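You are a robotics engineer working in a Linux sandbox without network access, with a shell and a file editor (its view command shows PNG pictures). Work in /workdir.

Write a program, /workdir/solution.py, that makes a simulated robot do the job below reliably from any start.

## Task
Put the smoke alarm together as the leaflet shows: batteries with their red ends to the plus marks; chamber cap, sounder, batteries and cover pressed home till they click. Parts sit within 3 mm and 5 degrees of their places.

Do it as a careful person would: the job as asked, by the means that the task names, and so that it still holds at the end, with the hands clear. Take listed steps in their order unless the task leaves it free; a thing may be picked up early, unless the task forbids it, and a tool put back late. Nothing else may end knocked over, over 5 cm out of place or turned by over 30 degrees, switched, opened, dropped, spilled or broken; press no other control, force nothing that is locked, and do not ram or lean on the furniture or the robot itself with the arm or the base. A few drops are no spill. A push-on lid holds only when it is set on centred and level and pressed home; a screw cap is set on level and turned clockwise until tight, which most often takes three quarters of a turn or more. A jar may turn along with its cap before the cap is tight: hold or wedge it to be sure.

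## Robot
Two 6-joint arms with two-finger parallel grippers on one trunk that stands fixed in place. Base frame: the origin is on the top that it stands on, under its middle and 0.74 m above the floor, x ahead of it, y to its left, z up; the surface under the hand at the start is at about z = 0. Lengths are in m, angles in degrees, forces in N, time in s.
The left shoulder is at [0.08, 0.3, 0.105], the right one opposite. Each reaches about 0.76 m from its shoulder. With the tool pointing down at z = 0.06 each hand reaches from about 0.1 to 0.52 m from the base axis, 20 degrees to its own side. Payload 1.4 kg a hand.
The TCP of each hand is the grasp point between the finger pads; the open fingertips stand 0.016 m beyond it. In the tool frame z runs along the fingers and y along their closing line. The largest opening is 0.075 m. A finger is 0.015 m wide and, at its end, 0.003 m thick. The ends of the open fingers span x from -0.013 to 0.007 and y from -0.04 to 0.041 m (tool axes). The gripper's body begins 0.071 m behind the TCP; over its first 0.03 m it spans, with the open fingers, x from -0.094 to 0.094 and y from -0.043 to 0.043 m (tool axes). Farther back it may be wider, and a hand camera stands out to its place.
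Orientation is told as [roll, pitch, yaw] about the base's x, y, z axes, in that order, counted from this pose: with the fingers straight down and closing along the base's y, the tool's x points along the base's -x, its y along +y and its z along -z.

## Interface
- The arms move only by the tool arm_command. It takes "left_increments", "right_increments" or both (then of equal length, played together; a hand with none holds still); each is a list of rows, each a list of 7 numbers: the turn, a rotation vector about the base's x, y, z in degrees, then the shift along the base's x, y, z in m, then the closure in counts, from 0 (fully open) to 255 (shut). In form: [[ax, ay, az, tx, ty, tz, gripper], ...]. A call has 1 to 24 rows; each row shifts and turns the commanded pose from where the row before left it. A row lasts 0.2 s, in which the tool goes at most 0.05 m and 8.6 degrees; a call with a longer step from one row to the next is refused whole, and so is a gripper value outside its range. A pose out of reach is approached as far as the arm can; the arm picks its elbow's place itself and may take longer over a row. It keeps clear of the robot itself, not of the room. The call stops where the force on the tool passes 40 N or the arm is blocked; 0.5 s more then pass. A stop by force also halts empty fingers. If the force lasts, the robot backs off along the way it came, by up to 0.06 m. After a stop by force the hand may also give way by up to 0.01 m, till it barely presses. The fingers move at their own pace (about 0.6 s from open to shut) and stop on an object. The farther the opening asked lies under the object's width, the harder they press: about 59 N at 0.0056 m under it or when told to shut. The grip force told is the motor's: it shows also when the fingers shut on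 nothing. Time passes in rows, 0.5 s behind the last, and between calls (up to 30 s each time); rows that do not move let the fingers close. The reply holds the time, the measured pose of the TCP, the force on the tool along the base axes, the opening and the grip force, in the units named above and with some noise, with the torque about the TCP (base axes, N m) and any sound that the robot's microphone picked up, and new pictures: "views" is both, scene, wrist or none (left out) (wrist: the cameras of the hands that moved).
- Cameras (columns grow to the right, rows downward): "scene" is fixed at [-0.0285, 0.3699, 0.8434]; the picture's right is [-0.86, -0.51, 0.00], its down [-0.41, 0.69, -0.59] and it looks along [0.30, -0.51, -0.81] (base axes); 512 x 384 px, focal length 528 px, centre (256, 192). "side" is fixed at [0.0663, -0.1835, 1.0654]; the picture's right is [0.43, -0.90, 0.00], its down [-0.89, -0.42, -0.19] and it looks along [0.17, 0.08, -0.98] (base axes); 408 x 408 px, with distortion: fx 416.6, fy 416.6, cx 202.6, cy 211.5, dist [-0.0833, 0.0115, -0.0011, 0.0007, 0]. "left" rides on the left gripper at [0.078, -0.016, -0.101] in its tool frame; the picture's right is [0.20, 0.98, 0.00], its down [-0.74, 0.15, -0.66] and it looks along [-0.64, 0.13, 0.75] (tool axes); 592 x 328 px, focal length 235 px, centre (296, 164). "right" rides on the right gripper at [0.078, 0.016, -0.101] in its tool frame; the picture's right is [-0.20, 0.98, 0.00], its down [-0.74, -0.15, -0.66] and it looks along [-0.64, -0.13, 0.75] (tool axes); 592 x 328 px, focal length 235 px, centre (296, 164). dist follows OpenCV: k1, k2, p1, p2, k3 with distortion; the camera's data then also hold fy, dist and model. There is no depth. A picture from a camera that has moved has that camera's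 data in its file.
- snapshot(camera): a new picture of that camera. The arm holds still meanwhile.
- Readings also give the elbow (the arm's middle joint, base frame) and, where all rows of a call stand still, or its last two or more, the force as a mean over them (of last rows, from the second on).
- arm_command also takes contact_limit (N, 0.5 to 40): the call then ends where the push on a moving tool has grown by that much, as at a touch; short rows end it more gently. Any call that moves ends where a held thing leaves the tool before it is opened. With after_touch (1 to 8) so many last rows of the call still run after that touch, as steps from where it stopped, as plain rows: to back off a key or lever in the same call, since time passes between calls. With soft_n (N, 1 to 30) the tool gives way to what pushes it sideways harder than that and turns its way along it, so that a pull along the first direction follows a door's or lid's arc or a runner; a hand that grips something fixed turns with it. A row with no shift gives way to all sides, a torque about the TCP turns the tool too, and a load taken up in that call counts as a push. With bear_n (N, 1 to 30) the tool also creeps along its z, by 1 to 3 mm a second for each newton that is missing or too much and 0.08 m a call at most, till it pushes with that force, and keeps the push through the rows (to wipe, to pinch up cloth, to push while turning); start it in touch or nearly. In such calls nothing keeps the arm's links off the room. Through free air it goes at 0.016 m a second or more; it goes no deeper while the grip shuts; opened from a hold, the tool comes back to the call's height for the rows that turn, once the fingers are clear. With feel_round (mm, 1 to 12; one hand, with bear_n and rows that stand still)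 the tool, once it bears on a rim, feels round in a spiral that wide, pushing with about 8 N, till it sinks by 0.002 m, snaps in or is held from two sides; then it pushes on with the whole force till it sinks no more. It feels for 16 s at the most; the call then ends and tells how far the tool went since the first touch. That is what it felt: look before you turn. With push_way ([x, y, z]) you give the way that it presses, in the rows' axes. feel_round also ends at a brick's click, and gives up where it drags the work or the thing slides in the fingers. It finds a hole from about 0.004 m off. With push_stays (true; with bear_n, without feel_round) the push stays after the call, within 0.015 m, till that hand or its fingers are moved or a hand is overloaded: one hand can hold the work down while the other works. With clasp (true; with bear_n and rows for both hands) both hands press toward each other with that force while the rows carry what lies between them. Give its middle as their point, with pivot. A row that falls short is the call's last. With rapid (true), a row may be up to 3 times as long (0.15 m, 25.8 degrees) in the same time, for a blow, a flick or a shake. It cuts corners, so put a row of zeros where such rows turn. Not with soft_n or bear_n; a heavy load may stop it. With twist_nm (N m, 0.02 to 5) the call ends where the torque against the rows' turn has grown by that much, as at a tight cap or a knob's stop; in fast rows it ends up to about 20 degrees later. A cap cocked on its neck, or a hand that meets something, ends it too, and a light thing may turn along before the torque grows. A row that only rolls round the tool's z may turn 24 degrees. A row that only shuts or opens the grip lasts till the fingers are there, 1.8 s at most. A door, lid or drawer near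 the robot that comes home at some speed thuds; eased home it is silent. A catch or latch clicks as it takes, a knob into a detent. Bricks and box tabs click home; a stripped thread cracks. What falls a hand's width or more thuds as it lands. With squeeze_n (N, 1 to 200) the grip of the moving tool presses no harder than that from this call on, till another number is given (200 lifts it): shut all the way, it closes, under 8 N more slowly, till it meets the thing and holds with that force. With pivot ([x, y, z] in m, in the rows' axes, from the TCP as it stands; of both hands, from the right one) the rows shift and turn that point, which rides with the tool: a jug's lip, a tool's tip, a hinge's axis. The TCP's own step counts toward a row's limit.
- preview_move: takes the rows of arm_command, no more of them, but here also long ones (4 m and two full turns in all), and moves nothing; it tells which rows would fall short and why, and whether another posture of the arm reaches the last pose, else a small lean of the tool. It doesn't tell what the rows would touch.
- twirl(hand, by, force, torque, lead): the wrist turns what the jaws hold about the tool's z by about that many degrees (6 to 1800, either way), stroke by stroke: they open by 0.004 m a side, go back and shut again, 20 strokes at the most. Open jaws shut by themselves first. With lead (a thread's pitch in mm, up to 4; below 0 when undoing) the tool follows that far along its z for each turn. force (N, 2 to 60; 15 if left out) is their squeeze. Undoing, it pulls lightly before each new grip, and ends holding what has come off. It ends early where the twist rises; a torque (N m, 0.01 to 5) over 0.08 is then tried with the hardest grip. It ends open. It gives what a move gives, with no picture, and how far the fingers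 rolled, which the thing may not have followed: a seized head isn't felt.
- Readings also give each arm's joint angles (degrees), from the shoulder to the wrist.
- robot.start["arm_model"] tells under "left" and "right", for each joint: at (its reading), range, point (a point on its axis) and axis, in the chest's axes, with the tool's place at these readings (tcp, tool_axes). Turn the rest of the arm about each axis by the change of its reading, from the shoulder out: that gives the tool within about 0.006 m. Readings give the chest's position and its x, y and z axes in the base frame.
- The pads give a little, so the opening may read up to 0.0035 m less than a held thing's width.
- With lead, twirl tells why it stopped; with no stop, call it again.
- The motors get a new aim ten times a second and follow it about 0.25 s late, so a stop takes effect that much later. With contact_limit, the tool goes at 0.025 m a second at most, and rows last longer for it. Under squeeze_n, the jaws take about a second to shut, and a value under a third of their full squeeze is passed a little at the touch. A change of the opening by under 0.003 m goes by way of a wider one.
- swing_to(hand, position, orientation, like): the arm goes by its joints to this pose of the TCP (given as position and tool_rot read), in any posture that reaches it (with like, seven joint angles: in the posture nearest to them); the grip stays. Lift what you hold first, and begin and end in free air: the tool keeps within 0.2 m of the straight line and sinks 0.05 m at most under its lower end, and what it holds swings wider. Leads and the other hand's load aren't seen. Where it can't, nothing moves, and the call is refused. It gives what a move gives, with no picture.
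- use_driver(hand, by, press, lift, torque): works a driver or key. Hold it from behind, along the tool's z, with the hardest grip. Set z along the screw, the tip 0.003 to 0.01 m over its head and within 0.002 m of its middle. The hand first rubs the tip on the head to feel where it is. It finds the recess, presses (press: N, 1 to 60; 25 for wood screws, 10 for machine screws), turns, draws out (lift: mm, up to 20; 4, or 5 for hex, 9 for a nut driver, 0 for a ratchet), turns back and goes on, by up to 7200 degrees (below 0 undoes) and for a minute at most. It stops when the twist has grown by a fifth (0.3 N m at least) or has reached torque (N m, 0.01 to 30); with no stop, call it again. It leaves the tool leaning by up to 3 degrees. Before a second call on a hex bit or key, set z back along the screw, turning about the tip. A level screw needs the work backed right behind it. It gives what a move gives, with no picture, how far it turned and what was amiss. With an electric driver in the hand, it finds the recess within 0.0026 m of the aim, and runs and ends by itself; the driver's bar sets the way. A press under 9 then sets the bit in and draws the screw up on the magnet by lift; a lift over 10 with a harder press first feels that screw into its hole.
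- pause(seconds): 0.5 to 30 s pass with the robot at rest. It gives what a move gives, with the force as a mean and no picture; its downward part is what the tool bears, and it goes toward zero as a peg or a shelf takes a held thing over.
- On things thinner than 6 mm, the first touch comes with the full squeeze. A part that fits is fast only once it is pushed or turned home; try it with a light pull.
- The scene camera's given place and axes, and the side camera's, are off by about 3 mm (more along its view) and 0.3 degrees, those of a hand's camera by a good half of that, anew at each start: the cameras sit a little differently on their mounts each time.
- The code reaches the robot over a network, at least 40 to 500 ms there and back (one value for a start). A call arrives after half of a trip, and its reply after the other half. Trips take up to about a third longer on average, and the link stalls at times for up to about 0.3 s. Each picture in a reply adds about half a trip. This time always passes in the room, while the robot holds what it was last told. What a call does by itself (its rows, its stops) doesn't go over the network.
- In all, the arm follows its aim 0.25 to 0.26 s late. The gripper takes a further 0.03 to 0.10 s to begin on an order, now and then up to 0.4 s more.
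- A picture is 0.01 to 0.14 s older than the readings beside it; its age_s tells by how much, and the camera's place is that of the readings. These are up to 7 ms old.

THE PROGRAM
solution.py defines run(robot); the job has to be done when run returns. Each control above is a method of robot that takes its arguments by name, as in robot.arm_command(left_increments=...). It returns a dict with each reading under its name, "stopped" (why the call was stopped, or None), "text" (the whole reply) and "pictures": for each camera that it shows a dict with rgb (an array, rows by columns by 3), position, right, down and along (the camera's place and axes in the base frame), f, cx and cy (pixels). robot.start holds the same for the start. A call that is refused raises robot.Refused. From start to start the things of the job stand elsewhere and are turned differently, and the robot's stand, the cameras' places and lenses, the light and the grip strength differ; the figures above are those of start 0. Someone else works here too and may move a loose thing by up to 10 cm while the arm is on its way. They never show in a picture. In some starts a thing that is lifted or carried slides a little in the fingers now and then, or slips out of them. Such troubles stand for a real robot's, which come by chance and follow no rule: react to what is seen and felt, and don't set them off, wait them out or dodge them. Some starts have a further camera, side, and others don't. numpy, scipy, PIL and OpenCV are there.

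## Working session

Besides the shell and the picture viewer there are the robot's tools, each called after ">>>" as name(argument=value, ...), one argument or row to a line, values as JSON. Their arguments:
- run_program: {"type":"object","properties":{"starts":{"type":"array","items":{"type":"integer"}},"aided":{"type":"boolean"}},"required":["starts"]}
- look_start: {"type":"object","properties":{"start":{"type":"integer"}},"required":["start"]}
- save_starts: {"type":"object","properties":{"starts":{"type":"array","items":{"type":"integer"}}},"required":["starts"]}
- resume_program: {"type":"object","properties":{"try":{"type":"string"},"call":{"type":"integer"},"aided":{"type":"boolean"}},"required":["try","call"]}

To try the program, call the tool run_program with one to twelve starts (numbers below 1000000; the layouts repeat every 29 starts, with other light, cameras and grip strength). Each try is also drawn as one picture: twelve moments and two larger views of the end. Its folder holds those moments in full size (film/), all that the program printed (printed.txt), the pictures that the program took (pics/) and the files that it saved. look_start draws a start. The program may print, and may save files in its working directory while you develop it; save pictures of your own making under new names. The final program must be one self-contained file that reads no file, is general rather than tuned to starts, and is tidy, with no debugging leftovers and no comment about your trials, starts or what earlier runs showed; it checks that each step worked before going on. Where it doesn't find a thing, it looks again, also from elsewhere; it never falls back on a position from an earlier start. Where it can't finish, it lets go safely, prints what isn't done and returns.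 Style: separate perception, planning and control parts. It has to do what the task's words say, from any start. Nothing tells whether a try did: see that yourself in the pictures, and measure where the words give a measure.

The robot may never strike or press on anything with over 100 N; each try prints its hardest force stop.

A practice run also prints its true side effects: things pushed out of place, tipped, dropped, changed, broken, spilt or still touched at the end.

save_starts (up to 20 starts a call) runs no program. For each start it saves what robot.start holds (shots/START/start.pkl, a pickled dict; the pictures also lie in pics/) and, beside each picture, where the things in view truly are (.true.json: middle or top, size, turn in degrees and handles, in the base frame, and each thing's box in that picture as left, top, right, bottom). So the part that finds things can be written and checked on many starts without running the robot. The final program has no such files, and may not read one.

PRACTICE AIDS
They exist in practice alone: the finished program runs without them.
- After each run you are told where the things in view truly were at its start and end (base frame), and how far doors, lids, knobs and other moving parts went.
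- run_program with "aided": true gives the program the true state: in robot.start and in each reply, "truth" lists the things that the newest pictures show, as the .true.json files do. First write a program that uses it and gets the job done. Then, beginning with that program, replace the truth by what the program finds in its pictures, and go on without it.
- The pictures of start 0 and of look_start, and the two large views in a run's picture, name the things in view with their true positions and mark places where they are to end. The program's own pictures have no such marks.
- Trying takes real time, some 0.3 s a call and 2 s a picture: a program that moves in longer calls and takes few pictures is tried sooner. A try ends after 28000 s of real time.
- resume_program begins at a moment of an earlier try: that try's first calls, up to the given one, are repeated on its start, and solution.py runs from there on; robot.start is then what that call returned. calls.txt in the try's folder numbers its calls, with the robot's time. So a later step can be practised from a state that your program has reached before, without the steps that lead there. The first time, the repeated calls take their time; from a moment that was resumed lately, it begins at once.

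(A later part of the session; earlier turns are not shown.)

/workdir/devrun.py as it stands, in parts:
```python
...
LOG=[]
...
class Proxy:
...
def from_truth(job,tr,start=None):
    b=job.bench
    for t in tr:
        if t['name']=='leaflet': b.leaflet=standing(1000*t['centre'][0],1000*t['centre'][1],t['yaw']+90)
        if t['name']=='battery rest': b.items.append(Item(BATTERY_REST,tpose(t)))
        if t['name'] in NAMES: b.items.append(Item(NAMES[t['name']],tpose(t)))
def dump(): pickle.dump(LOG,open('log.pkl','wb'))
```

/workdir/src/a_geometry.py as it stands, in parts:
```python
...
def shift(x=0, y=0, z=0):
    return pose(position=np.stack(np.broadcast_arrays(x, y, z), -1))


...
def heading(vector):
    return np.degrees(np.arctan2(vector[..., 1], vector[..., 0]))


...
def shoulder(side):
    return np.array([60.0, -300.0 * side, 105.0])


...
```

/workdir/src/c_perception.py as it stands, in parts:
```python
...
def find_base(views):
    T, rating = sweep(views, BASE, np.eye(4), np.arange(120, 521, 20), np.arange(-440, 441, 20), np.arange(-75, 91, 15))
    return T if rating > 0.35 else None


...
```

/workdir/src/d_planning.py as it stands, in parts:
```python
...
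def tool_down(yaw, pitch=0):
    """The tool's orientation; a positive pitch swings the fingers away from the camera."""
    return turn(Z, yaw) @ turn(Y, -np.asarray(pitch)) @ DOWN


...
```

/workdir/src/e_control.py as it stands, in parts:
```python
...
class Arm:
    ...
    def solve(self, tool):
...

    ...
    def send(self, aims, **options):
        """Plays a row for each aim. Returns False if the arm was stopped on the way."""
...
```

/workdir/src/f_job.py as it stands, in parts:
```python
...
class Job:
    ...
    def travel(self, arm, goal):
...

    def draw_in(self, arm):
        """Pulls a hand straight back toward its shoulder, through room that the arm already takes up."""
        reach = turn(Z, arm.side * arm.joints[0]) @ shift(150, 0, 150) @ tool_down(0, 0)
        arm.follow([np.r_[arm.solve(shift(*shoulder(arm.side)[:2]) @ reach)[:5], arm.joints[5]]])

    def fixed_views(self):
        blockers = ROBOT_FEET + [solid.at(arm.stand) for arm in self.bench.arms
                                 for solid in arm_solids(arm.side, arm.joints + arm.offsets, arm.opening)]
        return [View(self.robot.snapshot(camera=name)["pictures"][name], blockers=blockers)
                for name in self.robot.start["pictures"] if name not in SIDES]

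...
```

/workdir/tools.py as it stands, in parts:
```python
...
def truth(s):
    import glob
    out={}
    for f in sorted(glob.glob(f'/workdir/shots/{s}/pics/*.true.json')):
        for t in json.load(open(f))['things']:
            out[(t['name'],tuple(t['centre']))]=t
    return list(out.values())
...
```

```bash
cd /workdir; cat src/c_perception.py
```

```text
from b_things import *  # BUILD-DROP


# =============================================================================
# Perception
# =============================================================================

# Colours as log red/green, log blue/green and log brightness, taken relative to the
# table's: the middle and the spread of each.
COLOURS = {
    "table": ((0, 0, -0.1), (0.04, 0.04, 0.35)),
    "wood": ((0.11, -0.3, 0.15), (0.06, 0.12, 0.35)),
    "white": ((-0.16, 0.08, 0.72), (0.05, 0.05, 0.25)),
    "cream": ((-0.08, -0.14, 0.45), (0.045, 0.08, 0.4)),
    "dark": ((-0.16, 0.1, -0.65), (0.055, 0.055, 0.5)),
    "green": ((-0.7, -0.28, -0.1), (0.25, 0.15, 0.4)),
    "blue": ((-0.5, 0.6, 0), (0.22, 0.2, 0.45)),
    "red": ((0.85, 0.02, -0.3), (0.35, 0.17, 0.55)),
}
PALETTE = list(COLOURS) + ["no table"]


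class View:
    """A picture, the pose of its camera, and the solids known to stand in its way."""

    def __init__(self, picture, T=None, blockers=()):
        self.picture, self.rgb = picture, np.asarray(picture["rgb"], np.float32)
        self.focal = np.array([picture["f"], picture.get("fy", picture["f"])])
        self.centre = np.array([picture["cx"], picture["cy"]]) - 0.5
        self.distortion = picture.get("dist")
        if T is None:
            axes = np.c_[picture["right"], picture["down"], picture["along"]]
            T = pose(Rotation.from_matrix(axes).as_matrix(), 1000 * np.array(picture["position"]))
        self.T, self.blockers = T, list(blockers)

    @property
    def eye(self):
        return self.T[:3, 3]

    def project(self, points):
        local = apply(inv(self.T), points)
        flat = np.where(local[..., 2:] > 10, local[..., :2] / np.maximum(local[..., 2:], 10), 5.0)
        if self.distortion is not None:
            k1, k2, p1, p2, k3 = self.distortion
            x, y, r2 = flat[..., :1], flat[..., 1:], np.minimum((flat ** 2).sum(-1, keepdims=True), 2)
            flat = (flat * (1 + r2 * (k1 + r2 * (k2 + r2 * k3)) + 2 * (p1 * y + p2 * x)) + r2 * (p2, p1))
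        return flat * self.focal + self.centre

    def rays(self, pixels):
        flat = (np.asarray(pixels, float) - self.centre) / self.focal
        if self.distortion is not None:
            flat = cv2.undistortPoints(flat[:, None], np.eye(3), np.array(self.distortion, float))[:, 0]
        return np.c_[flat, np.ones(len(flat))] @ self.T[:3, :3].T

    def on_level(self, pixels, z=0.0):
        rays = self.rays(pixels)
        return self.eye + rays * ((z - self.eye[Z]) / np.minimum(rays[:, Z], -1e-3))[:, None]

    def inside(self, pixels, border=0):
        return ((pixels >= border) & (pixels < np.array(self.rgb.shape[1::-1]) - 1 - border)).all(-1)

    def sees(self, points, margin=1.5):
        return self.inside(self.project(points), 3) & ~hidden(self.eye, points, self.blockers, margin)

    def tints(self):
        r, g, b = np.log(self.rgb + 6).transpose(2, 0, 1)
        return np.dstack([r - g, b - g, (r + g + b) / 3])

    def table_tint(self):
        """The commonest brownish tint in the picture."""
        tints = self.tints()[::3, ::3].reshape(-1, 3)
        brown = tints[(np.abs(tints[:, :2] - (0.2, -0.14)) < 0.2).all(1)
                      & (np.abs(tints[:, 0] - tints[:, 1] - 0.33) < 0.17)]
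        if len(brown) < 50:
            return np.array([0.2, -0.14, 4.5])
        mode = np.median(brown, 0)
        for _ in range(6):
            weights = np.exp(-(((brown - mode) / (0.06, 0.06, 0.4)) ** 2).sum(1))
            mode = weights @ brown / weights.sum()
        return mode

    @cached_property
    def colours(self):
        """For each pixel, the chance of each colour of the palette."""
        tints = self.tints() - self.table_tint().astype(np.float32)
        odds = np.dstack([(1 + (((tints - middle) / spread) ** 2).sum(-1) / 4) ** -4
                          for middle, spread in np.array(list(COLOURS.values()), np.float32)])
        chances = odds / (odds.sum(-1, keepdims=True) + 1e-3)
        return np.dstack([chances, 1 - chances[..., 0] - chances[..., 1]])

    @cached_property
    def open(self):
        """1 for each pixel that no blocker covers, else 0."""
        mask = np.ones(self.rgb.shape[:2], np.uint8)
        for solid in self.blockers:
            if (apply(inv(self.T), solid.corners)[:, Z] > 10).all():
                cv2.fillConvexPoly(mask, cv2.convexHull(self.project(solid.corners).astype(np.int32)), 0)
        return mask.astype(np.float32)


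def patches(view, thing, T, count=260):
    """Points of the thing that show a known colour and points just outside its silhouette.

    Returns them in the thing's frame with a weight for each colour of the palette; the
    weighted chances of those colours add up to 1 where the thing shows perfectly.
    """
    back = inv(T)
    eye = apply(back, view.eye)
    corners = np.vstack([solid.corners for solid in thing.solids])
    rim = max(0.08 * np.ptp(corners, axis=0).max(), 5.0, 3 * norm(eye) / view.focal[0])
    pixels = view.project(apply(T, corners))
    pad = 1.2 * rim * view.focal[0] / norm(eye)
    low, high = pixels.min(0) - pad, pixels.max(0) + pad
    cells = np.arange(2 * count)[:, None] * (0.7549, 0.5698) % 1
    ends = eye + 4 * norm(eye) * view.rays(low + cells * (high - low)) @ back[:3, :3].T
    depths = np.array([solid.entry(eye, ends) for solid in thing.solids])
    fringe = np.min([solid.entry(eye, ends, rim) for solid in thing.solids], 0)
    depth, shown = depths.min(0), np.array([str(solid.colour) for solid in thing.solids])[depths.argmin(0)]
    hit = np.isfinite(depth)
    around = ~hit & np.isfinite(fringe)
    level = (corners.mean(0) - eye) @ (ends - eye).T / ((ends - eye) ** 2).sum(1)
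    points = eye + (ends - eye) * np.where(hit, depth, level)[:, None]
    weights = np.zeros((len(points), len(PALETTE)), np.float32)
    for colour in set(shown[hit]) & set(PALETTE):
        mine = hit & (shown == colour)
        weights[mine, PALETTE.index(colour)] = mine.sum() ** -0.5
    weights /= max(weights.sum(), 1e-6)
    weights[around] = -weights.sum(0) / max(around.sum(), 1)
    used = weights.any(1)
    return points[used], weights[used]


class Matcher:
    """Rates how well the colours of a view agree with a thing near a given pose."""

    def __init__(self, view, thing, T):
        self.view = view
        self.points, weights = patches(view, thing, T)
        used = np.flatnonzero(weights.any(0))
        self.weights = weights[:, used]
        self.shares = np.c_[np.maximum(weights, 0).sum(1), np.maximum(-weights, 0).sum(1)]
        self.chances = np.pad(view.colours[..., used] * view.open[..., None], ((1, 1), (1, 1), (0, 0)))
        self.open = np.pad(view.open, 1)
        self.visible = self.sample(T)[1][0]

    def sample(self, poses):
        """For the inside and the fringe: the share with the thing's colours, and the share in sight."""
        pixels = self.view.project(apply(poses, self.points)) + 1.5
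        column = np.clip(pixels[..., 0], 0, self.open.shape[1] - 1).astype(int)
        row = np.clip(pixels[..., 1], 0, self.open.shape[0] - 1).astype(int)
        agreement = np.einsum("...pc,pc->...p", self.chances[row, column], np.abs(self.weights))
        return agreement @ (self.shares > 0), self.open[row, column] @ self.shares

    def rating(self, poses):
        """The rating of each pose, and the share of the thing that is in sight there."""
        coloured, seen = self.sample(poses)
        return coloured / np.maximum(seen, 0.2) @ (1, -1), seen.min(-1)


def search(rate, T, spread, rounds=8, count=240, seed=0):
    """The best rated pose about T, by drawing ever closer round the best draws."""
    random = np.random.default_rng(seed)
    middle, scatter = np.zeros(6), np.diag(np.square(spread, dtype=float))
    for turn_number in range(rounds):
        steps = random.multivariate_normal(middle, scatter, count * (4 if turn_number == 0 else 1))
        merit = rate(nudged(T, steps)) - 0.004 * ((steps / np.maximum(spread, 1e-6)) ** 2).sum(1)
        best = steps[np.argsort(-merit)[:count // 10]]
        middle, scatter = best.mean(0), 0.25 * scatter + np.cov(best.T)
    T = nudged(T, middle)
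    return T, float(rate(T))


def find_edges(view, outline, reach):
    """For samples of edges in the view's frame: the normals and the pixels where the edges are."""
    pixels = view.project(outline[:, :3])
    along = view.project(outline[:, :3] + 0.1 * outline[:, 3:6]) - pixels
    along /= norm(along, axis=1, keepdims=True) + 1e-9
    normals = along[:, ::-1] * (-1, 1)
    across = view.project(outline[:, :3] + 0.1 * outline[:, 6:9]) - pixels
    normals *= np.where((across * normals).sum(1) < 0, -1, 1)[:, None]
    half = max(3, int(reach))
    offsets = np.arange(-4 * reach - half - 1, 4 * reach + half + 1.01) / 4
    profile = 0
    for aside in (-1, 0, 1):
        grid = ((pixels + aside * along)[:, None] + offsets[:, None] * normals[:, None]).astype(np.float32)
        profile = profile + cv2.remap(view.rgb, grid, None, cv2.INTER_CUBIC, borderMode=cv2.BORDER_REPLICATE) / 3
    rise, offsets, change = profile[:, 2 * half:] - profile[:, :-2 * half], offsets[half:-half], outline[:, 9:]
    strength = np.where(change.any(1)[:, None], np.einsum("nsc,nc->ns", rise, change), norm(rise, axis=2) / 1.7)
    peak = (strength * np.exp(-0.5 * (offsets / reach) ** 2))[:, 1:-1].argmax(1) + 1
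    before, top, after = (strength[np.arange(len(peak)), peak + k] for k in (-1, 0, 1))
    offset = offsets[peak] + 0.25 * np.clip((before - after) / (2 * (before - 2 * top + after) - 1e-6), -1, 1)
    found = (top > 4) & (np.abs(offset) < reach - 0.3)
    return found, normals, pixels + offset[:, None] * normals


def visible_outline(view, thing, T):
    eye = apply(inv(T), view.eye)
    outline = thing.outline(eye)
    return outline[~hidden(eye, outline[:, :3], thing.solids, -0.6) & view.sees(apply(T, outline[:, :3]))]


def fit(views, thing, guess, spread, reaches=(6, 4, 2.5, 2), start=None):
    """The pose that lays the thing's outline on the edges in the views, and the share that it meets."""
    T, share = guess if start is None else start, 0.0
    stiffness = np.diag(np.square(1.0 / np.asarray(spread)))
    probes = np.vstack([np.zeros(6), 0.01 * np.eye(6)])
    for reach in reaches:
        matches, total = [], 0
        for view in views:
            outline = visible_outline(view, thing, T)
            if len(outline):
                found, normals, pixels = find_edges(view, moved(outline, T), reach)
                matches.append((view, outline[found, :3], normals[found], pixels[found]))
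                total += len(outline)
        if total < 12:
            return T, 0.0
        for _ in range(5):
            misses = np.hstack([((view.project(apply(nudged(T, probes), points)) - pixels) * normals).sum(-1)
                                for view, points, normals, pixels in matches])
            slopes = (misses[1:] - misses[0]) / 0.01
            weighted = slopes / (1 + (5 * misses[0] / reach) ** 2) / (0.3 * reach) ** 2
            T = nudged(T, -np.linalg.solve(weighted @ slopes.T + stiffness,
                                           weighted @ misses[0] + stiffness @ gap(guess, T)))
        share = (np.abs(misses[0]) < 0.7).sum() / total
    return T, share


def sight(view, thing, T, doubt):
    """The camera's pose as told by a fixed thing at T in its picture, or None."""
    spread = np.array([1, 1, 1, 0.4, 0.4, 0.4]) * doubt
    seen, share = fit([view], thing, T, spread, (8, 5, 3, 2, 2))
    for seed in range(3):
        if share < 0.75:
            start, _ = search(joint_rating([view], thing, T), T, doubt * np.array([1, 1, 0.6, 0.15, 0.15, 0.2]), seed=seed)
            seen, share = max((seen, share), fit([view], thing, T, spread, (14, 10, 7, 5, 3, 2, 2), start),
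                              key=lambda result: result[1])
    return T @ inv(seen) @ view.T if share > 0.65 else None


def joint_rating(views, thing, T):
    """A rating of poses near T over all views, each counting as far as it shows the thing."""
    matchers = [Matcher(view, thing, T) for view in views]

    def rate(poses):
        ratings, shares = np.moveaxis([matcher.rating(poses) for matcher in matchers], 1, 0)
        return (ratings * shares).sum(0) / np.maximum(shares.sum(0), 0.7)

    return rate


def sweep(views, thing, frame, xs, ys, yaws):
    """The best pose of a large thing standing anywhere on a grid in the frame, and its rating."""
    x, y, yaw = (axis.ravel() for axis in np.meshgrid(xs, ys, yaws))
    poses = frame @ standing(x, y, yaw)
    rate = joint_rating(views, thing, frame @ standing(np.mean(xs), np.mean(ys)))
    T = poses[np.argmax(np.concatenate([rate(batch) for batch in np.array_split(poses, len(poses) // 1000 + 1)]))]
    T, rating = search(joint_rating(views, thing, T), T, (15, 15, 0, 0, 0, 6), 6, 100)
    return fit(views, thing, T, (8, 8, 0.01, 0.01, 0.01, 3), (5, 3, 2))[0], rating


def find_base(views):
    T, rating = sweep(views, BASE, np.eye(4), np.arange(120, 521, 20), np.arange(-440, 441, 20), np.arange(-75, 91, 15))
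    return T if rating > 0.35 else None


def find_leaflet(views, base):
    T, rating = sweep(views, LEAFLET, base, np.arange(220, 341, 15), np.arange(-240, 241, 20), np.arange(-20, 21, 5))
    return T, rating
```

```bash
cd /workdir; cat src/d_planning.py src/e_control.py
```

```text
from c_perception import *  # BUILD-DROP


# =============================================================================
# Planning
# =============================================================================

class Item:
    """A loose part, with its pose on the table if that is known."""

    def __init__(self, thing, T=None):
        self.thing, self.T, self.fitted = thing, T, False


class Bench:
    """What is known of the room."""

    def __init__(self):
        self.base, self.leaflet, self.items, self.arms = None, None, [], []

    def fixtures(self):
        return ROBOT_FEET + placed(BASE.solids[:2] + [BASE_FITTINGS], self.base)

    def easel(self):
        """The leaflet's easel, or all the room that it may take up while it has not been seen."""
        return ANY_EASEL.at(self.base) if self.leaflet is None else LEAFLET.solids[0].at(self.leaflet)

    def parts(self, without=None):
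        return [solid for item in self.items if item is not without and item.T is not None
                for solid in placed(item.thing.solids, item.T)]

    def clearance(self, arm, joints, opening=None, load=None, without=None):
        """The gap between an arm and everything else, for each row of joint angles."""
        centres, radii, links = arm.balls(joints, opening, load)
        gaps = centres[..., Z] - radii + np.where(radii < 12, 10, 0)
        for solid, margin in zip(placed(WALLS, self.base) + [self.easel()], (0, np.where(links < 2, -20, 0), 10)):
            gaps = np.minimum(gaps, solid.clearance(centres) - radii - margin)
        gaps, hand = gaps.min(-1), links >= 2
        for solid in self.fixtures() + self.parts(without):
            gaps = np.minimum(gaps, (solid.clearance(centres[..., hand, :]) - radii[hand]).min(-1))
        own = norm(centres[..., links == 4, None, :] - centres[..., None, links == 0, :], axis=-1)
        gaps = np.minimum(gaps, (own - radii[links == 4, None] - radii[links == 0]).min((-1, -2)) + 12)
        for other in self.arms:
            if other is not arm:
                theirs, sizes, _ = other.balls(other.joints)
                theirs, sizes, big = theirs[sizes > 9], sizes[sizes > 9], radii > 9
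                apart = norm(centres[..., big, None, :] - theirs, axis=-1) - radii[big, None] - sizes
                gaps = np.minimum(gaps, apart.min((-1, -2)) - 20)
        return gaps


def between(start, end, step=2.5):
    count = int(np.abs((end - start) * (1, 1, 1, 0.7, 0.7, 0.35)).max() / step) + 1
    return start + (end - start) * np.linspace(0, 1, count + 1)[:, None]


def withdrawn(arm, joints, radius, height):
    """The joint angles with the hand drawn in to the radius and up to the height, or None."""
    T = arm.tool_at(joints)
    way = (apply(T, -np.array(TCP_OFFSET)) - shoulder(arm.side)) * (1, 1, 0)
    joints = arm.solve(shift(*way * min(0, radius / norm(way) - 1)) @ shift(z=max(0, height - T[Z, 3])) @ T)
    return joints if joint_room(joints) > 1 else None


def plan_route(bench, arm, goal, margin=12):
    """Joint waypoints from where the arm is to the goal, as low and as direct as is safe."""
    start = arm.joints
    ends = bench.clearance(arm, np.array([start, goal]))
    known = {}

    def free(a, b):
        key = (a.tobytes(), b.tobytes())
        if key not in known:
            path = between(a, b)
            away = np.abs(path[:, None] - (start, goal)).max(-1)
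            needed = np.minimum(margin, (ends - 3 + 0.2 * away).min(-1))
            known[key] = (bench.clearance(arm, path) >= needed).all()
        return known[key]

    def way_out(joints, radius, height):
        via = withdrawn(arm, joints, radius, height)
        for corner in (joints, withdrawn(arm, joints, 999, height), withdrawn(arm, joints, radius, 0)):
            if via is not None and corner is not None and free(joints, corner) and free(corner, via):
                return [corner, via]

    options = [(radius, height) for radius in (999, 380, 320, 260, 210, 170) for height in (0, 70, 95, 120, 150, 180)]
    for radius, height in sorted(options, key=lambda option: option[1] + max(0, 400 - option[0]) / 3):
        out, back = way_out(start, radius, height), way_out(goal, radius, height)
        if out and back:
            a, b = out[-1], back[-1]
            for corner in (a, np.r_[a[0], b[1:]], np.r_[b[0], a[1:]]):
                if free(a, corner) and free(corner, b):
                    return out + [corner] + back[::-1] + [goal]
    vias = np.random.default_rng(0).uniform((-40, -45, 60, 0, 90, -100), (110, 30, 150, 40, 90, 100), (400, 6))
    vias[:, 3] += 180 - vias[:, 1] - vias[:, 2] - 45
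    vias = vias[joint_room(vias) > 3]
    vias = vias[bench.clearance(arm, vias) > margin]
    firsts, lasts = ([via for via in vias[np.argsort(norm(vias - end, axis=1))[:60]] if free(end, via)][:12]
                     for end in (start, goal))
    for a, b in sorted(((a, b) for a in firsts for b in lasts), key=lambda pair: norm(pair[0] - pair[1])):
        if free(a, b):
            return [a, b, goal]
    raise Setback("no free way for the %s arm" % arm.name)


def tool_down(yaw, pitch=0):
    """The tool's orientation; a positive pitch swings the fingers away from the camera."""
    return turn(Z, yaw) @ turn(Y, -np.asarray(pitch)) @ DOWN


def viewpoints(bench, arm, target, distances, margin):
    """Reachable joint angles from which the wrist camera sees the target clear of the fingers."""
    bearing = heading(target - shoulder(arm.side))
    grid = np.meshgrid(np.arange(-100, 101, 25), (-10, 0, 15, 30, 45), distances, (-25, 0, 25))
    spin, pitch, distance, aside = (axis.ravel() for axis in grid)
    R = turn(Z, bearing) @ turn(Y, -pitch) @ tool_down(spin)
    sight = (arm.mount @ turn(Y, aside) @ turn(X, 14))[:, :3, Z]
    tools = pose(R[:, :3, :3], target) @ pose(position=-arm.mount[:3, 3] - distance[:, None] * sight)
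    joints = arm.solve(tools)
    joints = joints[joint_room(joints) > 5]
    return joints[bench.clearance(arm, joints) > margin] if len(joints) else joints
from d_planning import *  # BUILD-DROP


# =============================================================================
# Control
# =============================================================================

FRICTION_BAND = np.array([0.3, 0.4, 0.65, 0.45, 0.4, 0.65])
DROOP = np.array([0, 0.45, 0, 0, 0, 0])
STIFFNESS = np.array([80, 80, 80, 40, 10, 10]) * np.pi / 180 * 1000
NO_LOAD = np.zeros((0, 4))


class Arm:
    """One arm: its calibration, and moves that make up for its joints' friction and softness.

    A joint stops short of its aim by a lead that depends on the way it last moved. Both
    leads are learnt from each fine move and added to the next one.
    """

    def __init__(self, robot, name):
        self.robot, self.name, self.side = robot, name, SIDES[name]
        self.errors, self.stand, self.mount = np.zeros(11), np.eye(4), nominal_mount(self.side)
        self.sightings, self.sounds = [], []
        self.leads = np.array([-FRICTION_BAND, FRICTION_BAND]) - DROOP
        self.closure, self.load = 0, NO_LOAD
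        self.read(robot.start)
        self.aim = self.joints

    def read(self, reply):
        rotation = Rotation.from_euler("xyz", reply[self.name + "_tool_rot"], degrees=True).as_matrix()
        self.joints = inverse(self.side, pose(rotation, 1000 * np.array(reply[self.name + "_position"])) @ DOWN)
        self.opening = 1000 * reply[self.name + "_opening"]
        self.pictures = reply.get("pictures")
        self.force = np.array(reply[self.name + "_wrist_force"])
        self.sounds += [text for text in reply["text"].splitlines() if "click" in text]

    @property
    def offsets(self):
        return self.errors[:6]

    def tool_at(self, joints):
        return self.stand @ forward(self.side, joints + self.offsets)

    @property
    def tool(self):
        return self.tool_at(self.joints)

    def solve(self, tool):
        return inverse(self.side, inv(self.stand) @ tool) - self.offsets

    def balls(self, joints, opening=None, load=None):
        centres, radii, links = body_balls(self.side, joints + self.offsets, self.opening if opening is None else opening,
                                           self.load if load is None else load)
        return apply(self.stand, centres), radii, links

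    def send(self, aims, **options):
        """Plays a row for each aim. Returns False if the arm was stopped on the way."""
        aims = np.clip(aims, JOINT_LOW + 0.2, JOINT_HIGH - 0.2)
        for first in range(0, len(aims), 24):
            batch = aims[first:first + 24]
            tools = forward(self.side, np.vstack([self.aim, batch]))
            steps = gap(tools[:-1], tools[1:])
            rows = [[*map(float, step[3:]), *map(float, step[:3] / 1000), self.closure] for step in steps]
            reply = self.robot.arm_command(**{self.name + "_increments": rows}, **options)
            self.read(reply)
            if reply["stopped"] or any("out of reach" in key for key in reply):
                self.aim = self.joints
                return False
            self.aim = batch[-1]
        return True

    def spaced(self, waypoints, stride):
        """Aims along the waypoints, at most a stride apart at the tool and closer at both ends."""
        path = np.vstack([between(a, b, 0.5) for a, b in zip([self.aim] + waypoints, waypoints)])
        tools = forward(self.side, path)
        steps = gap(tools[:-1], tools[1:])
        cost = np.maximum(norm(steps[:, :3], axis=1) / stride, norm(steps[:, 3:], axis=1) / 7.5)
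        rows = np.r_[0, np.cumsum(cost)]
        marks = np.linspace(0, rows[-1], int(rows[-1]) + 2)[1:]
        if len(marks) > 2:
            marks = np.sort(np.r_[marks, marks[0] / 3, marks[-1] - marks[0] / 3])
        return np.transpose([np.interp(marks, rows, joint) for joint in path.T])

    def follow(self, waypoints):
        last = next((a for a in waypoints[-2::-1] if np.abs(a - waypoints[-1]).max() > 0.1), self.joints)
        aims = [joints - DROOP for joints in waypoints[:-1]] + [self.led(waypoints[-1], waypoints[-1] - last)]
        if not self.send(self.spaced(aims, 35)):
            raise Setback("the %s arm was stopped on its way" % self.name)

    def led(self, joints, way):
        return joints + np.where(way > 0, self.leads[1], np.where(way < 0, self.leads[0], self.leads.mean(0)))

    def shortfall(self, tool):
        """The joint motion that takes the tool to a pose, leaving alone what is near enough."""
        way = self.solve(tool) - self.joints
        if not np.isfinite(way).all():
            raise Setback("out of the %s arm's reach" % self.name)
        way[3:] *= np.abs(way[3:]) > 0.2
        slopes = jacobian(self.side, self.joints + self.offsets)[:3, :3]
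        way[:3] += np.linalg.solve(slopes, gap(self.tool_at(self.joints + way), tool)[:3])
        way[:3] *= np.abs(way[:3]) * norm(slopes, axis=0) > 0.08
        return way

    def step(self, tool, stride=10, learn=True):
        """One straight move toward a pose."""
        start, way = self.joints, self.shortfall(tool)
        here = self.tool
        line_step = gap(here, self.tool_at(start + way))
        count = int(max(norm(line_step[:3]) / stride, norm(line_step[3:]) / 5)) + 1
        stations = self.solve(nudged(here, line_step * np.linspace(0, 1, count + 1)[:, None]))
        ways = np.where(way != 0, np.diff(stations, axis=0), 0)
        aims = self.led(stations[1:], ways)
        if not self.send(np.vstack([self.spaced([aims[0]], 30), aims[1:], aims[-1]])):
            raise Setback("the %s hand met something" % self.name)
        if learn:
            limit = 2.2 * FRICTION_BAND + 0.3
            lead = np.clip(self.aim - self.joints, -limit - DROOP, limit - DROOP)
            self.leads = np.where([ways[-1] < 0, ways[-1] > 0], lead, self.leads)

    def settle(self, tool, tolerance=0.3, tries=6):
        for _ in range(tries):
            miss = gap(self.tool, tool)
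            if max(norm(miss[:2]), abs(miss[2]) / 2, norm(miss[3:]) / 2) < tolerance:
                break
            self.step(tool)

    def grip(self, opening, **options):
        self.closure = int(np.clip(255 * (1 - opening / OPENING), 0, 255))
        self.send([self.aim] * 3, **options)

    def look(self):
        self.send([self.aim], views="wrist")
        return View(self.pictures[self.name], self.tool @ self.mount, placed(hand_solids(self.opening), self.tool))

    def calibrate_mount(self, views):
        """Finds the camera's place on the hand from pictures of the open fingers."""
        views = [View(view.picture, self.mount) for view in views]
        fingers, share = fit(views, OPEN_FINGERS, np.eye(4), (2, 2, 2, 0.1, 0.1, 0.1), (9, 6, 4, 2.5, 2))
        if share > 0.5:
            self.mount = inv(fingers) @ self.mount

    def calibrate_joints(self, base):
        """Fits joint offsets, and a shift and tilt of the whole arm, to all sightings of the base."""
        joints, seen = (np.array(column) for column in zip(*self.sightings))
        spreads = np.outer(norm(seen[:, :3, 3], axis=1) / 200, (0.6, 0.6, 0.6, 0.2, 0.2, 0.2))
        foot = shift(*shoulder(self.side))

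        def misses(errors):
            self.errors, self.stand = errors, nudged(foot, np.r_[errors[6:], 0]) @ inv(foot)
            return np.r_[(gap(self.tool_at(joints) @ self.mount @ seen, base) / spreads).ravel(),
                         errors / (2, 2, 2, 4, 4, 4, 10, 10, 10, 0.8, 0.8)]

        misses(least_squares(misses, self.errors, loss="soft_l1").x)
```

```bash
cd /workdir; cat src/f_job.py dv.py devrun.py solution.py tools.py
```

```text
from e_control import *  # BUILD-DROP


# =============================================================================
# The job
# =============================================================================

class Job:
    def __init__(self, robot):
        self.robot, self.bench = robot, Bench()
        self.bench.arms = [Arm(robot, name) for name in SIDES]
        self.assembly = BASE

    def travel(self, arm, goal):
        arm.follow(plan_route(self.bench, arm, goal, 12 if arm.sightings else 20))

    def draw_in(self, arm):
        """Pulls a hand straight back toward its shoulder, through room that the arm already takes up."""
        reach = turn(Z, arm.side * arm.joints[0]) @ shift(150, 0, 150) @ tool_down(0, 0)
        arm.follow([np.r_[arm.solve(shift(*shoulder(arm.side)[:2]) @ reach)[:5], arm.joints[5]]])

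    def fixed_views(self):
        blockers = ROBOT_FEET + [solid.at(arm.stand) for arm in self.bench.arms
                                 for solid in arm_solids(arm.side, arm.joints + arm.offsets, arm.opening)]
        return [View(self.robot.snapshot(camera=name)["pictures"][name], blockers=blockers)
                for name in self.robot.start["pictures"] if name not in SIDES]

    def park(self, arm):
        """Folds an arm up where it is in the least way."""
        bearing, radius = (axis.ravel() for axis in np.meshgrid(np.arange(-45, 46, 15), (170, 200, 230)))
        tools = shift(*shoulder(arm.side)[:2]) @ turn(Z, arm.side * bearing) @ shift(radius - 44, 0, 130) @ DOWN
        joints = arm.solve(tools)
        merit = np.minimum(self.bench.clearance(arm, joints), 30) - 0.1 * np.abs(bearing + 15) - 0.02 * radius
        self.travel(arm, joints[np.argmax(np.where(joint_room(joints) > 3, merit, -999))])

    def sight_base(self, arm, view, doubt):
        camera = sight(view, self.assembly, self.bench.base, doubt)
        if camera is not None:
            arm.sightings.append((arm.joints, inv(camera) @ self.bench.base))
        return camera

    def calibrate(self, arm):
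        """Looks at the base from several sides to learn where the hand and its camera truly are."""
        target = apply(self.bench.base, (0, 0, FLOOR))
        views, visited = [], []
        while len(arm.sightings) < 4:
            options = viewpoints(self.bench, arm, target, (190, 230, 280, 350, 450), 15 if arm.sightings else 30)
            if len(views) > 8 or not len(options):
                raise Setback("the %s camera cannot make out the base" % arm.name)
            cameras = arm.tool_at(options) @ arm.mount
            merit = -0.25 * np.abs(norm(cameras[:, :3, 3] - target, axis=1) - (190 if arm.sightings else 250))
            merit -= 0.5 * np.abs(apply(inv(cameras), target)[:, X])
            if visited:
                merit += norm((options[:, None] - visited) * (1, 1, 1, 1, 1, 0.5), axis=-1).min(1)
            else:
                merit -= 0.3 * np.abs(options[:, 5])
            visited.append(options[np.argmax(merit)])
            self.travel(arm, visited[-1])
            views.append(arm.look())
            if self.sight_base(arm, views[-1], 8 if arm.sightings else 25) is not None:
                arm.calibrate_joints(self.bench.base)
        arm.calibrate_mount(views)
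        arm.calibrate_joints(self.bench.base)
"dev helpers"
import sys;sys.path.insert(0,'/workdir/src');sys.path.insert(0,'/workdir')
import pickle,json,time,glob
from c_perception import *
from tools import *
np.set_printoptions(precision=2,suppress=True,linewidth=200)
def readq(d,h):
    T=pose(Rotation.from_euler('xyz',d[h+'_tool_rot'],degrees=True).as_matrix()@DOWN[:3,:3],1000*np.array(d[h+'_position']))
    return inverse(SIDES[h],T)
def overlay(view,items,s=3,box=None,pad=20,gamma=.75):
    im=cv2.resize((255*(view.rgb/255)**gamma).astype(np.uint8),None,fx=s,fy=s,interpolation=cv2.INTER_CUBIC);U=[]
    for th,T in items:
        o=visible_outline(view,th,T)
        if not len(o): continue
        uv=view.project(apply(T,o[:,:3]));U.append(uv)
        f,n,px=find_edges(view,moved(o,T),2);ok=f&(np.abs(((px-uv)*n).sum(1))<.7)
        for p,k in zip((uv+.5)*s-.5,ok): cv2.circle(im,(int(p[0]*16),int(p[1]*16)),16,(0,255,255) if k else (255,0,255),-1,cv2.LINE_AA,4)
    if box=='auto' and U:
        u=U[0];box=np.r_[np.maximum(u.min(0)-pad,0),u.max(0)+pad].astype(int)
    if box is not None and not isinstance(box,str): im=im[box[1]*s:box[3]*s,box[0]*s:box[2]*s]
    return im
NAMES={'circuit board':CIRCUIT,'insect screen':SCREEN,'chamber cap':CAP,'sounder':SOUNDER,'red test plunger':PLUNGER,'blue battery':BATTERY,'alarm cover':COVER}
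def tpose(t):
    c=1000*np.array(t['centre']);return standing(c[0],c[1],t['yaw']+90,max(0,c[2]-500*t['size'][2]) if c[2]-500*t['size'][2]>2 else 0)
def tboard(tr):
    r=[t for t in tr if t['name']=='battery rest'][0]
    return standing(1000*r['centre'][0],1000*r['centre'][1],r['yaw']+90)@shift(56,185)
def bundle(groups,make,par,free,reaches=(4,3,2,2,2,2),sig=3.):
    """groups: list of dict(views,T,T0,spread,[arg]); make(par,arg)->Thing"""
    par=dict(par);p0=dict(par);probes=np.vstack([np.zeros(6),0.01*np.eye(6)])
    for reach in reaches:
        H=np.eye(len(free))/sig**2;g=np.array([par[k]-p0[k] for k in free])/sig**2;R=[]
        ths={}
        def mk(k,arg):
            if (k,arg) not in ths:
                p=dict(par)
                if k: p[k]+=.01
                ths[k,arg]=make(p,arg)
            return ths[k,arg]
        for G in groups:
            th=mk(None,G.get('arg'));G['T'],G['share']=fit(G['views'],th,G['T0'],G['spread'],(reach,),G['T']);T=G['T']
            A=[];B=[];r=[]
            for v in G['views']:
                eye=apply(inv(T),v.eye);o=th.outline(eye);vis=~hidden(eye,o[:,:3],th.solids,-.6)&v.sees(apply(T,o[:,:3]))
                if not vis.any(): continue
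                f,n,px=find_edges(v,moved(o,T),reach);f&=vis
                res=lambda TT,oo:((v.project(apply(TT,oo[f,:3]))-px[f])*n[f]).sum(-1)
                m=res(nudged(T,probes),o);r.append(m[0]);B.append((m[1:]-m[0])/.01)
                a=[]
                for k in free:
                    oo=mk(k,G.get('arg')).outline(eye);a.append((res(T,oo)-m[0])/.01 if len(oo)==len(o) else 0*m[0])
                A.append(np.array(a))
            if not r: continue
            A,B,r=np.hstack(A),np.hstack(B),np.hstack(r);w=1/(1+(5*r/reach)**2)/(.3*reach)**2;R.append(r)
            S=np.diag(1/np.square(G['spread']));K=inv((B*w)@B.T+S);AB=(A*w)@B.T
            H+=(A*w)@A.T-AB@K@AB.T;g+=(A*w)@r-AB@K@((B*w)@r+S@gap(G['T0'],T))
        d=-np.linalg.solve(H,g)
        for k,x in zip(free,d): par[k]+=x
        print(reach,'med',np.median(np.abs(np.hstack(R))).round(3),'share',np.mean([G['share'] for G in groups]).round(2))
    print(', '.join(f'{k}={par[k]:.2f}({s:.2f})' for k,s in zip(free,np.sqrt(np.diag(inv(H))))))
    return par
"dev: logging proxy + truth helpers"
import sys;sys.path.insert(0,'/workdir/src');sys.path.insert(0,'/workdir')
from dv import *
from f_job import *
LOG=[]
TXT=open('dev.txt','w')
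def say(*a): print(*a,file=TXT,flush=True)
class Proxy:
    def __init__(s,r): s.r=r;s.start=r.start;s.Refused=r.Refused;s.last=r.start;s.n=0;s.truth=r.start.get('truth')
    def __getattr__(s,name):
        def f(**k):
            d=getattr(s.r,name)(**k);s.last=d;s.n+=1
            if d.get('truth'): s.truth=d['truth']
            ex=[l for l in d['text'].split('\n') if not l.startswith(('left_','right_','chest','t:','stops so far')) and 'joints allow' not in l]
            if ex or d['stopped']: say('   !',s.n,name,d['stopped'],ex)
            return d
        return f
def from_truth(job,tr,start=None):
    b=job.bench
    for t in tr:
        if t['name']=='leaflet': b.leaflet=standing(1000*t['centre'][0],1000*t['centre'][1],t['yaw']+90)
        if t['name']=='battery rest': b.items.append(Item(BATTERY_REST,tpose(t)))
        if t['name'] in NAMES: b.items.append(Item(NAMES[t['name']],tpose(t)))
def dump(): pickle.dump(LOG,open('log.pkl','wb'))
import sys; sys.path.insert(0,'/workdir')
from devrun import *
def run(robot):
    R=Proxy(robot);job=Job(R);from_truth(job,robot.start['truth']);b=job.bench
    rg=np.random.default_rng(0)
    try:
        for a in b.arms: job.draw_in(a)
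        V=job.fixed_views();b.base=find_base(V)
        a=min(b.arms,key=lambda a:norm(shoulder(a.side)-b.base[:3,3]))
        job.calibrate(a);say(a.name,'cal',a.errors,gap(nominal_mount(a.side),a.mount),R.n)
        for q,S in a.sightings: say('  res',gap(a.tool_at(q)@a.mount@S,b.base))
        be=heading(b.base[:3,3]-shoulder(a.side))
        for yaw,xy in((0,(-70,-80)),(90*a.side,(60,-90))):
            T=b.base@shift(*xy,18+16+25)@tool_down(be+yaw-heading(b.base[:3,0]))
            job.travel(a,a.solve(T));v=a.look();C=job.sight_base(a,v,5);say('check',None if C is None else gap(v.T@inv(C)@b.base,b.base));a.calibrate_joints(b.base);a.grip(0)
            for k in range(5):
                T2=nudged(T,np.r_[rg.normal(0,1.5,3),0,0,0]);o=[gap(T2,a.tool)[:3]]
                for i in range(3): a.step(T2);o.append(gap(T2,a.tool)[:3])
                say('fine',*o,gap(T2,a.tool)[3:])
            a.settle(T);q0=a.joints;R.pause(seconds=5);a.read(R.last);say('creep',a.joints-q0,a.leads)
            for dz in (5,10,14,17,20,22):
                T2=shift(z=-dz)@T;a.step(T2);say('down',dz,gap(T2,a.tool),a.force)
            a0=a.aim;q0=a.joints;J=jacobian(a.side,a.joints+a.offsets)
            for dz in (2,4,6,8,11,14,17,20,14,8):
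                a.send([a0+np.linalg.solve(J,[0,0,-dz,0,0,0])]*3)
                tq=np.array(R.last[a.name+'_ft_torque'])
                say('press',dz,gap(T2,a.tool),a.force,'defl',a.aim-a.joints,'tau',(J[:3].T@a.force*180/np.pi/1000+J[3:].T@tq))
            a.step(T,learn=False)
    finally: dump()
import pickle, json, numpy as np, cv2
def load(s):
    return pickle.load(open(f'/workdir/shots/{s}/start.pkl','rb'))
def truth(s):
    import glob
    out={}
    for f in sorted(glob.glob(f'/workdir/shots/{s}/pics/*.true.json')):
        for t in json.load(open(f))['things']:
            out[(t['name'],tuple(t['centre']))]=t
    return list(out.values())
def save(name,rgb,scale=1):
    if scale!=1: rgb=cv2.resize(rgb,None,fx=scale,fy=scale,interpolation=cv2.INTER_CUBIC)
    cv2.imwrite('/workdir/tmp/'+name,cv2.cvtColor(rgb,cv2.COLOR_RGB2BGR))
def montage(ims,cols):
    h=max(i.shape[0] for i in ims); w=max(i.shape[1] for i in ims)
    rows=(len(ims)+cols-1)//cols
    M=np.zeros((rows*h,cols*w,3),np.uint8)
    for k,i in enumerate(ims):
        r,c=divmod(k,cols); M[r*h:r*h+i.shape[0],c*w:c*w+i.shape[1]]=i
    return M
```

View /workdir/start0/pics/000_scene.png

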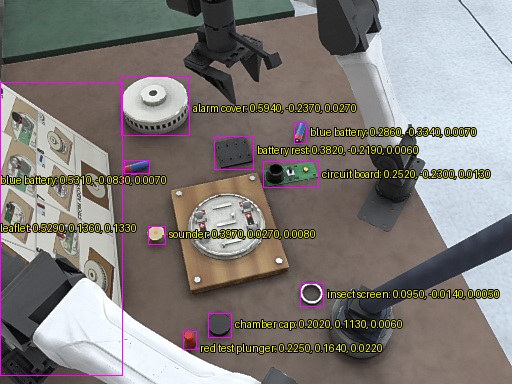

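```bash
cd /workdir; ls runs runs/009*; cat runs/009_start4/dev.txt; python3 -c "
from tools import *
for t in truth(4): print(t)
"
```

```text
runs:
002_start1
004_start1
005_start1
006_start0
006_start10
006_start15
006_start4
007_start10
007_start4
008_start10
008_start4
009_start10
009_start4

runs/009_start10:
calls.txt
dev.txt
film
film.png
log.pkl
pics
printed.txt
solution.py

runs/009_start4:
calls.txt
dev.txt
film
film.png
log.pkl
pics
printed.txt
solution.py
   ! 3 snapshot None ['taken']
   ! 4 snapshot None ['taken']
right cal [  1.2    0.87   1.55  -8.39   1.08  -1.66 -21.56  -3.17   7.64  -0.29  -1.5 ] [-2.68 -0.52  2.26 -0.16  0.07  0.04] 14
  res [-0.32 -1.43  0.08 -0.15  0.27  0.23]
  res [-0.52  0.73 -0.07  0.4  -0.63 -0.37]
  res [ 1.51  0.62  1.95  0.45 -0.72 -0.05]
  res [ 0.02 -0.06 -0.54 -0.29  0.1   0.03]
check [-0.41  2.43 -1.1  -0.15  0.26  0.73]
fine [-0.88  1.37  0.25] [1.03 0.24 1.32] [-1.77 -0.98 -0.73] [-1.93  0.35 -0.74] [-0.09  0.44 -0.02]
fine [-1.9   0.96 -0.33] [1.09 0.49 1.18] [ 0.25 -0.45  0.63] [-0.07  0.23  0.58] [ 0.01 -0.15 -0.01]
fine [-1.87 -2.    2.18] [-0.65 -1.24 -1.47] [-0.03  0.91 -0.34] [ 0.01 -0.31  1.05] [ 0.05 -0.47  0.  ]
fine [ 3.86  2.05 -0.07] [0.15 0.34 0.56] [0.35 0.33 0.76] [0.56 0.32 0.6 ] [ 0.   -0.06 -0.21]
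fine [ 2.15 -0.29  2.54] [-0.87 -0.22 -0.46] [-0.77 -0.11 -0.16] [-0.14 -0.19 -0.54] [-0.08  0.12 -0.01]
creep [ 0.01  0.09 -0.09  0.   -0.    0.01] [[-0.07 -0.11 -0.67 -0.54 -0.4  -0.25]
 [ 0.02  0.52  0.16  0.22  0.4   0.43]]
down 5 [ 2.83  0.43  1.43  0.11 -0.66 -0.09] [0.1 1.  1.6]
down 10 [-1.42 -0.1  -0.92 -0.08  0.12 -0.01] [ 1.9 -0.4  1.7]
down 14 [ 0.31  0.35  0.41 -0.08  0.12 -0.01] [ 0.  -0.8  1.4]
down 17 [ 0.36  0.21 -0.01 -0.03  0.03 -0.11] [-0.5 -0.5  1.9]
down 20 [-1.01 -0.25 -0.12 -0.08  0.12 -0.01] [0.1 0.2 1.3]
down 22 [ 0.85  0.19 -0.99 -0.   -0.06 -0.11] [1.8 0.6 2. ]
press 2 [ 0.34  0.07 -2.03  0.02 -0.16 -0.01] [1.8 0.3 2.7] defl [-0.1   0.61  0.29 -0.39  0.05  0.11] tau [ 0.02 -0.71 -1.14 -0.33  0.01 -0.03]
press 4 [ 0.54  0.06 -2.03  0.03 -0.16 -0.1 ] [ 1.6 -0.1  4.4] defl [-0.06  0.77  0.62 -0.88  0.06  0.04] tau [-0.08 -1.05 -1.38 -0.21  0.14 -0.02]
press 6 [ 0.54  0.19 -2.03  0.02 -0.16 -0.01] [ 1.8 -0.4  7.1] defl [-0.11  0.96  0.91 -1.37  0.05  0.1 ] tau [-0.12 -1.57 -1.89 -0.09  0.17 -0.06]
press 8 [ 0.64  0.07 -2.03  0.03 -0.16 -0.1 ] [1.6 0.9 8.7] defl [-0.06  1.14  1.22 -1.85  0.06  0.05] tau [ 0.13 -1.94 -2.24 -0.07 -0.02  0.02]
press 11 [ 0.64  0.3  -2.03  0.03 -0.16 -0.01] [ 2.1  0.4 11.5] defl [-0.13  1.43  1.66 -2.58  0.06  0.08] tau [ 0.04 -2.52 -2.88 -0.02  0.11 -0.04]
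press 14 [ 0.74  0.07 -2.03  0.03 -0.16 -0.11] [ 1.7  1.1 14.2] defl [-0.06  1.71  2.11 -3.31  0.06  0.05] tau [ 0.2  -3.11 -3.35  0.09  0.01  0.  ]
press 17 [ 0.74 -0.04 -2.13  0.03 -0.16 -0.11] [ 4.4  1.9 16.4] defl [-0.03  2.    2.52 -4.02  0.06  0.07] tau [ 0.29 -3.77 -4.71 -0.46  0.01 -0.01]
press 20 [ 0.85 -0.01 -2.11 -0.06 -0.19 -0.11] [ 2.9  1.2 19.6] defl [-0.09  2.3   2.96 -4.73 -0.04  0.01] tau [ 0.19 -4.23 -4.69  0.11  0.08 -0.01]
press 14 [ 0.75 -0.02 -2.11 -0.06 -0.19 -0.11] [ 2.3  1.4 13.5] defl [-0.1   1.73  2.08 -3.27 -0.03  0.01] tau [ 0.26 -2.95 -3.37 -0.02 -0.   -0.01]
press 8 [ 0.64  0.09 -2.02 -0.06 -0.19 -0.11] [ 1.7 -0.2  8.3] defl [-0.12  1.16  1.21 -1.84 -0.03 -0.02] tau [-0.1  -1.81 -2.1  -0.03  0.19 -0.03]
check [-1.39 -1.36  0.75 -0.01  0.03  0.06]
fine [0.57 2.34 2.54] [0.54 0.9  1.28] [-0.68  0.89  0.3 ] [-0.26 -0.31 -0.63] [ 0.07  0.15 -0.03]
fine [-1.98 -2.7  -0.92] [-1.   -0.87 -0.75] [ 1.93 -0.16  1.07] [-0.02 -0.07 -0.58] [ 0.06  0.02 -0.15]
fine [-1.45  2.49 -1.3 ] [-0.58  0.22 -0.84] [1.98 0.59 2.22] [-1.05 -0.78 -0.64] [ 0.15  0.19 -0.12]
fine [-0.36 -1.91  1.  ] [ 1.18  0.15 -0.3 ] [-0.54 -0.51 -1.59] [-0.44 -0.19 -1.4 ] [ 0.1   0.15 -0.23]
fine [ 2.29  0.64 -2.84] [ 1.97 -0.54  1.11] [-0.85 -0.23  0.33] [ 0.25 -0.23  0.14] [ 0.16 -0.04 -0.24]
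creep [ 0.02 -0.04  0.05 -0.01 -0.    0.02] [[-0.06 -0.9  -0.52 -0.17 -0.4  -0.39]
 [ 0.26  0.42  0.48  0.37  0.45  0.23]]
down 5 [-0.76 -0.04  0.19 -0.07  0.21  0.16] [ 0.1 -0.7  0.4]
down 10 [-1.2  -0.53 -1.56  0.01  0.02  0.05] [-1.8 -0.1 -0.3]
down 14 [-1.14  0.01  0.36 -0.06  0.21  0.16] [-0.6 -0.9 -0.1]
down 17 [ 1.42  0.43  0.94  0.05 -0.07  0.05] [0.  0.2 1. ]
down 20 [ 0.55 -0.24  0.32  0.01  0.02  0.05] [0.3 0.1 0.6]
down 22 [ 0.39  0.38  0.05  0.08 -0.16  0.15] [ 0.6 -0.4  0.4]
press 2 [ 0.66  0.4  -1.23 -0.01 -0.2   0.13] [ 0.1 -0.4  1.2] defl [ 0.1   0.45  0.69 -0.6  -0.03 -0.13] tau [-0.1  -0.31 -0.21  0.07  0.12 -0.04]
press 4 [ 0.84  0.61 -2.02 -0.01 -0.2   0.13] [ 0.  -0.9  4.2] defl [ 0.07  0.51  0.91 -0.87 -0.03 -0.16] tau [-0.29 -1.38 -0.99 -0.02  0.26 -0.  ]
press 6 [ 0.94  0.5  -2.02 -0.01 -0.2   0.13] [ 1.6 -0.3  5.5] defl [ 0.09  0.66  1.2  -1.31 -0.03 -0.14] tau [-0.15 -1.9  -1.81 -0.38  0.25 -0.05]
press 8 [ 0.94  0.39 -2.12 -0.01 -0.2   0.13] [2.2 1.2 7.6] defl [ 0.11  0.81  1.45 -1.72 -0.03 -0.12] tau [ 0.37 -2.68 -2.63 -0.63  0.12 -0.11]
press 11 [ 0.93  0.42 -2.04 -0.08 -0.33  0.22] [2.2 0.4 7.5] defl [ 0.07  1.17  1.7  -2.21 -0.12 -0.08] tau [ 0.1  -2.62 -2.55 -0.58  0.25 -0.1 ]
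press 14 [ 0.93  0.2  -2.04 -0.08 -0.33  0.22] [ 2.3  1.2 10. ] defl [ 0.1   1.42  2.09 -2.85 -0.12 -0.05] tau [ 0.38 -3.5  -3.27 -0.7   0.19 -0.12]
press 17 [ 0.8   0.34 -2.   -0.2  -0.58  0.29] [ 0.6  1.9 12.7] defl [-0.    1.88  2.17 -3.16 -0.28 -0.08] tau [ 0.66 -4.24 -3.4  -0.34  0.14 -0.07]
press 20 [ 0.69  0.25 -2.04 -0.25 -0.71  0.28] [ 0.6  1.1 14.7] defl [-0.03  2.24  2.39 -3.63 -0.36 -0.12] tau [ 0.4  -4.94 -3.89 -0.38  0.35 -0.06]
press 14 [ 0.8  -0.07 -2.03 -0.26 -0.71  0.28] [-1.1  1.4  9.6] defl [ 0.02  1.74  1.6  -2.34 -0.37 -0.07] tau [ 0.52 -3.05 -2.03  0.13  0.03  0.02]
press 8 [ 0.8  -0.07 -2.03 -0.26 -0.71  0.28] [-1.6  0.8  6.2] defl [ 0.02  1.25  0.8  -1.05 -0.37 -0.07] tau [ 0.33 -1.98 -1.1   0.22 -0.    0.03]
{'name': 'circuit board', 'centre': [0.48, 0.015, 0.013], 'size': [0.106, 0.042, 0.026], 'yaw': 166.0, 'tilt': 0, 'foot_top_z': [0.0, 0.026], 'box': [273, 190, 299, 211]}
{'name': 'insect screen', 'centre': [0.144, -0.084, 0.005], 'size': [0.038, 0.038, 0.01], 'yaw': -27.0, 'tilt': 0, 'foot_top_z': [0.0, 0.01], 'box': [184, 193, 195, 202]}
{'name': 'red test plunger', 'centre': [0.457, -0.073, 0.022], 'size': [0.016, 0.016, 0.043], 'yaw': 55.0, 'tilt': 0, 'foot_top_z': [0.0, 0.043]}
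{'name': 'chamber cap', 'centre': [0.343, 0.083, 0.006], 'size': [0.038, 0.038, 0.012], 'yaw': -125.0, 'tilt': 0, 'foot_top_z': [0.0, 0.012]}
{'name': 'sounder', 'centre': [0.328, 0.151, 0.008], 'size': [0.03, 0.03, 0.016], 'yaw': -165.0, 'tilt': 0, 'foot_top_z': [0.0, 0.016], 'box': [250, 162, 258, 170]}
{'name': 'blue battery', 'centre': [0.282, -0.044, 0.007], 'size': [0.05, 0.014, 0.015], 'yaw': 102.0, 'tilt': 0, 'foot_top_z': [0.0, 0.015], 'box': [225, 193, 231, 205]}
{'name': 'blue battery', 'centre': [0.126, -0.156, 0.007], 'size': [0.05, 0.014, 0.015], 'yaw': 21.0, 'tilt': 0, 'foot_top_z': [0.0, 0.015], 'box': [171, 208, 185, 212]}
{'name': 'alarm cover', 'centre': [0.379, -0.525, 0.027], 'size': [0.142, 0.142, 0.054], 'yaw': -91.0, 'tilt': 0, 'foot_top_z': [0.0, 0.055], 'box': [189, 293, 236, 339]}
{'name': 'battery rest', 'centre': [0.265, -0.375, 0.006], 'size': [0.07, 0.068, 0.011], 'yaw': -90.0, 'tilt': 0, 'foot_top_z': [0.0, 0.011], 'box': [181, 258, 207, 281]}
{'name': 'leaflet', 'centre': [0.618, -0.268, 0.133], 'size': [0.42, 0.193, 0.265], 'yaw': -90.0, 'tilt': 0, 'foot_top_z': [0.0, 0.265], 'box': [261, 178, 349, 337]}
```

```bash
cd /workdir; cat > solution.py <<'E'
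import sys; sys.path.insert(0,'/workdir')
from devrun import *
def run(robot):
    R=Proxy(robot);job=Job(R);from_truth(job,robot.start['truth']);b=job.bench
    try:
        for a in b.arms: job.draw_in(a)
        V=job.fixed_views();b.base=find_base(V)
        a=min(b.arms,key=lambda a:norm(shoulder(a.side)-b.base[:3,3]))
        be=heading(b.base[:3,3]-shoulder(a.side))
        T=b.base@shift(0,0,110)@tool_down(be-heading(b.base[:3,0]))
        job.travel(a,a.solve(T))
        def rec(tag): LOG.append((tag,a.aim.copy(),a.joints.copy(),np.array(R.last[a.name+'_joint angles']),R.last['t'],a.force,np.array(R.last[a.name+'_ft_torque'])))
        a0=a.aim.copy()
        for j in range(6):
            e=np.eye(6)[j]
            for d in np.r_[np.arange(0,1.5,.15),np.arange(1.5,-1.5,-.15),np.arange(-1.5,1.51,.15)]:
                a.send([a0+d*e]);rec(('ramp',j))
            for d,n in ((-1.5,1),(1.5,1),(-1.5,4),(1.5,4),(-1.5,12),(1.5,12),(-.3,1),(1.5,1),(0,6)):
                a.send(list(np.linspace(a.aim,a0+d*e,n+1)[1:]));rec(('step',j,n))
                a.send([a.aim]);rec(('hold',j,n))
    finally: dump()
E
```

```text
(no output)
```

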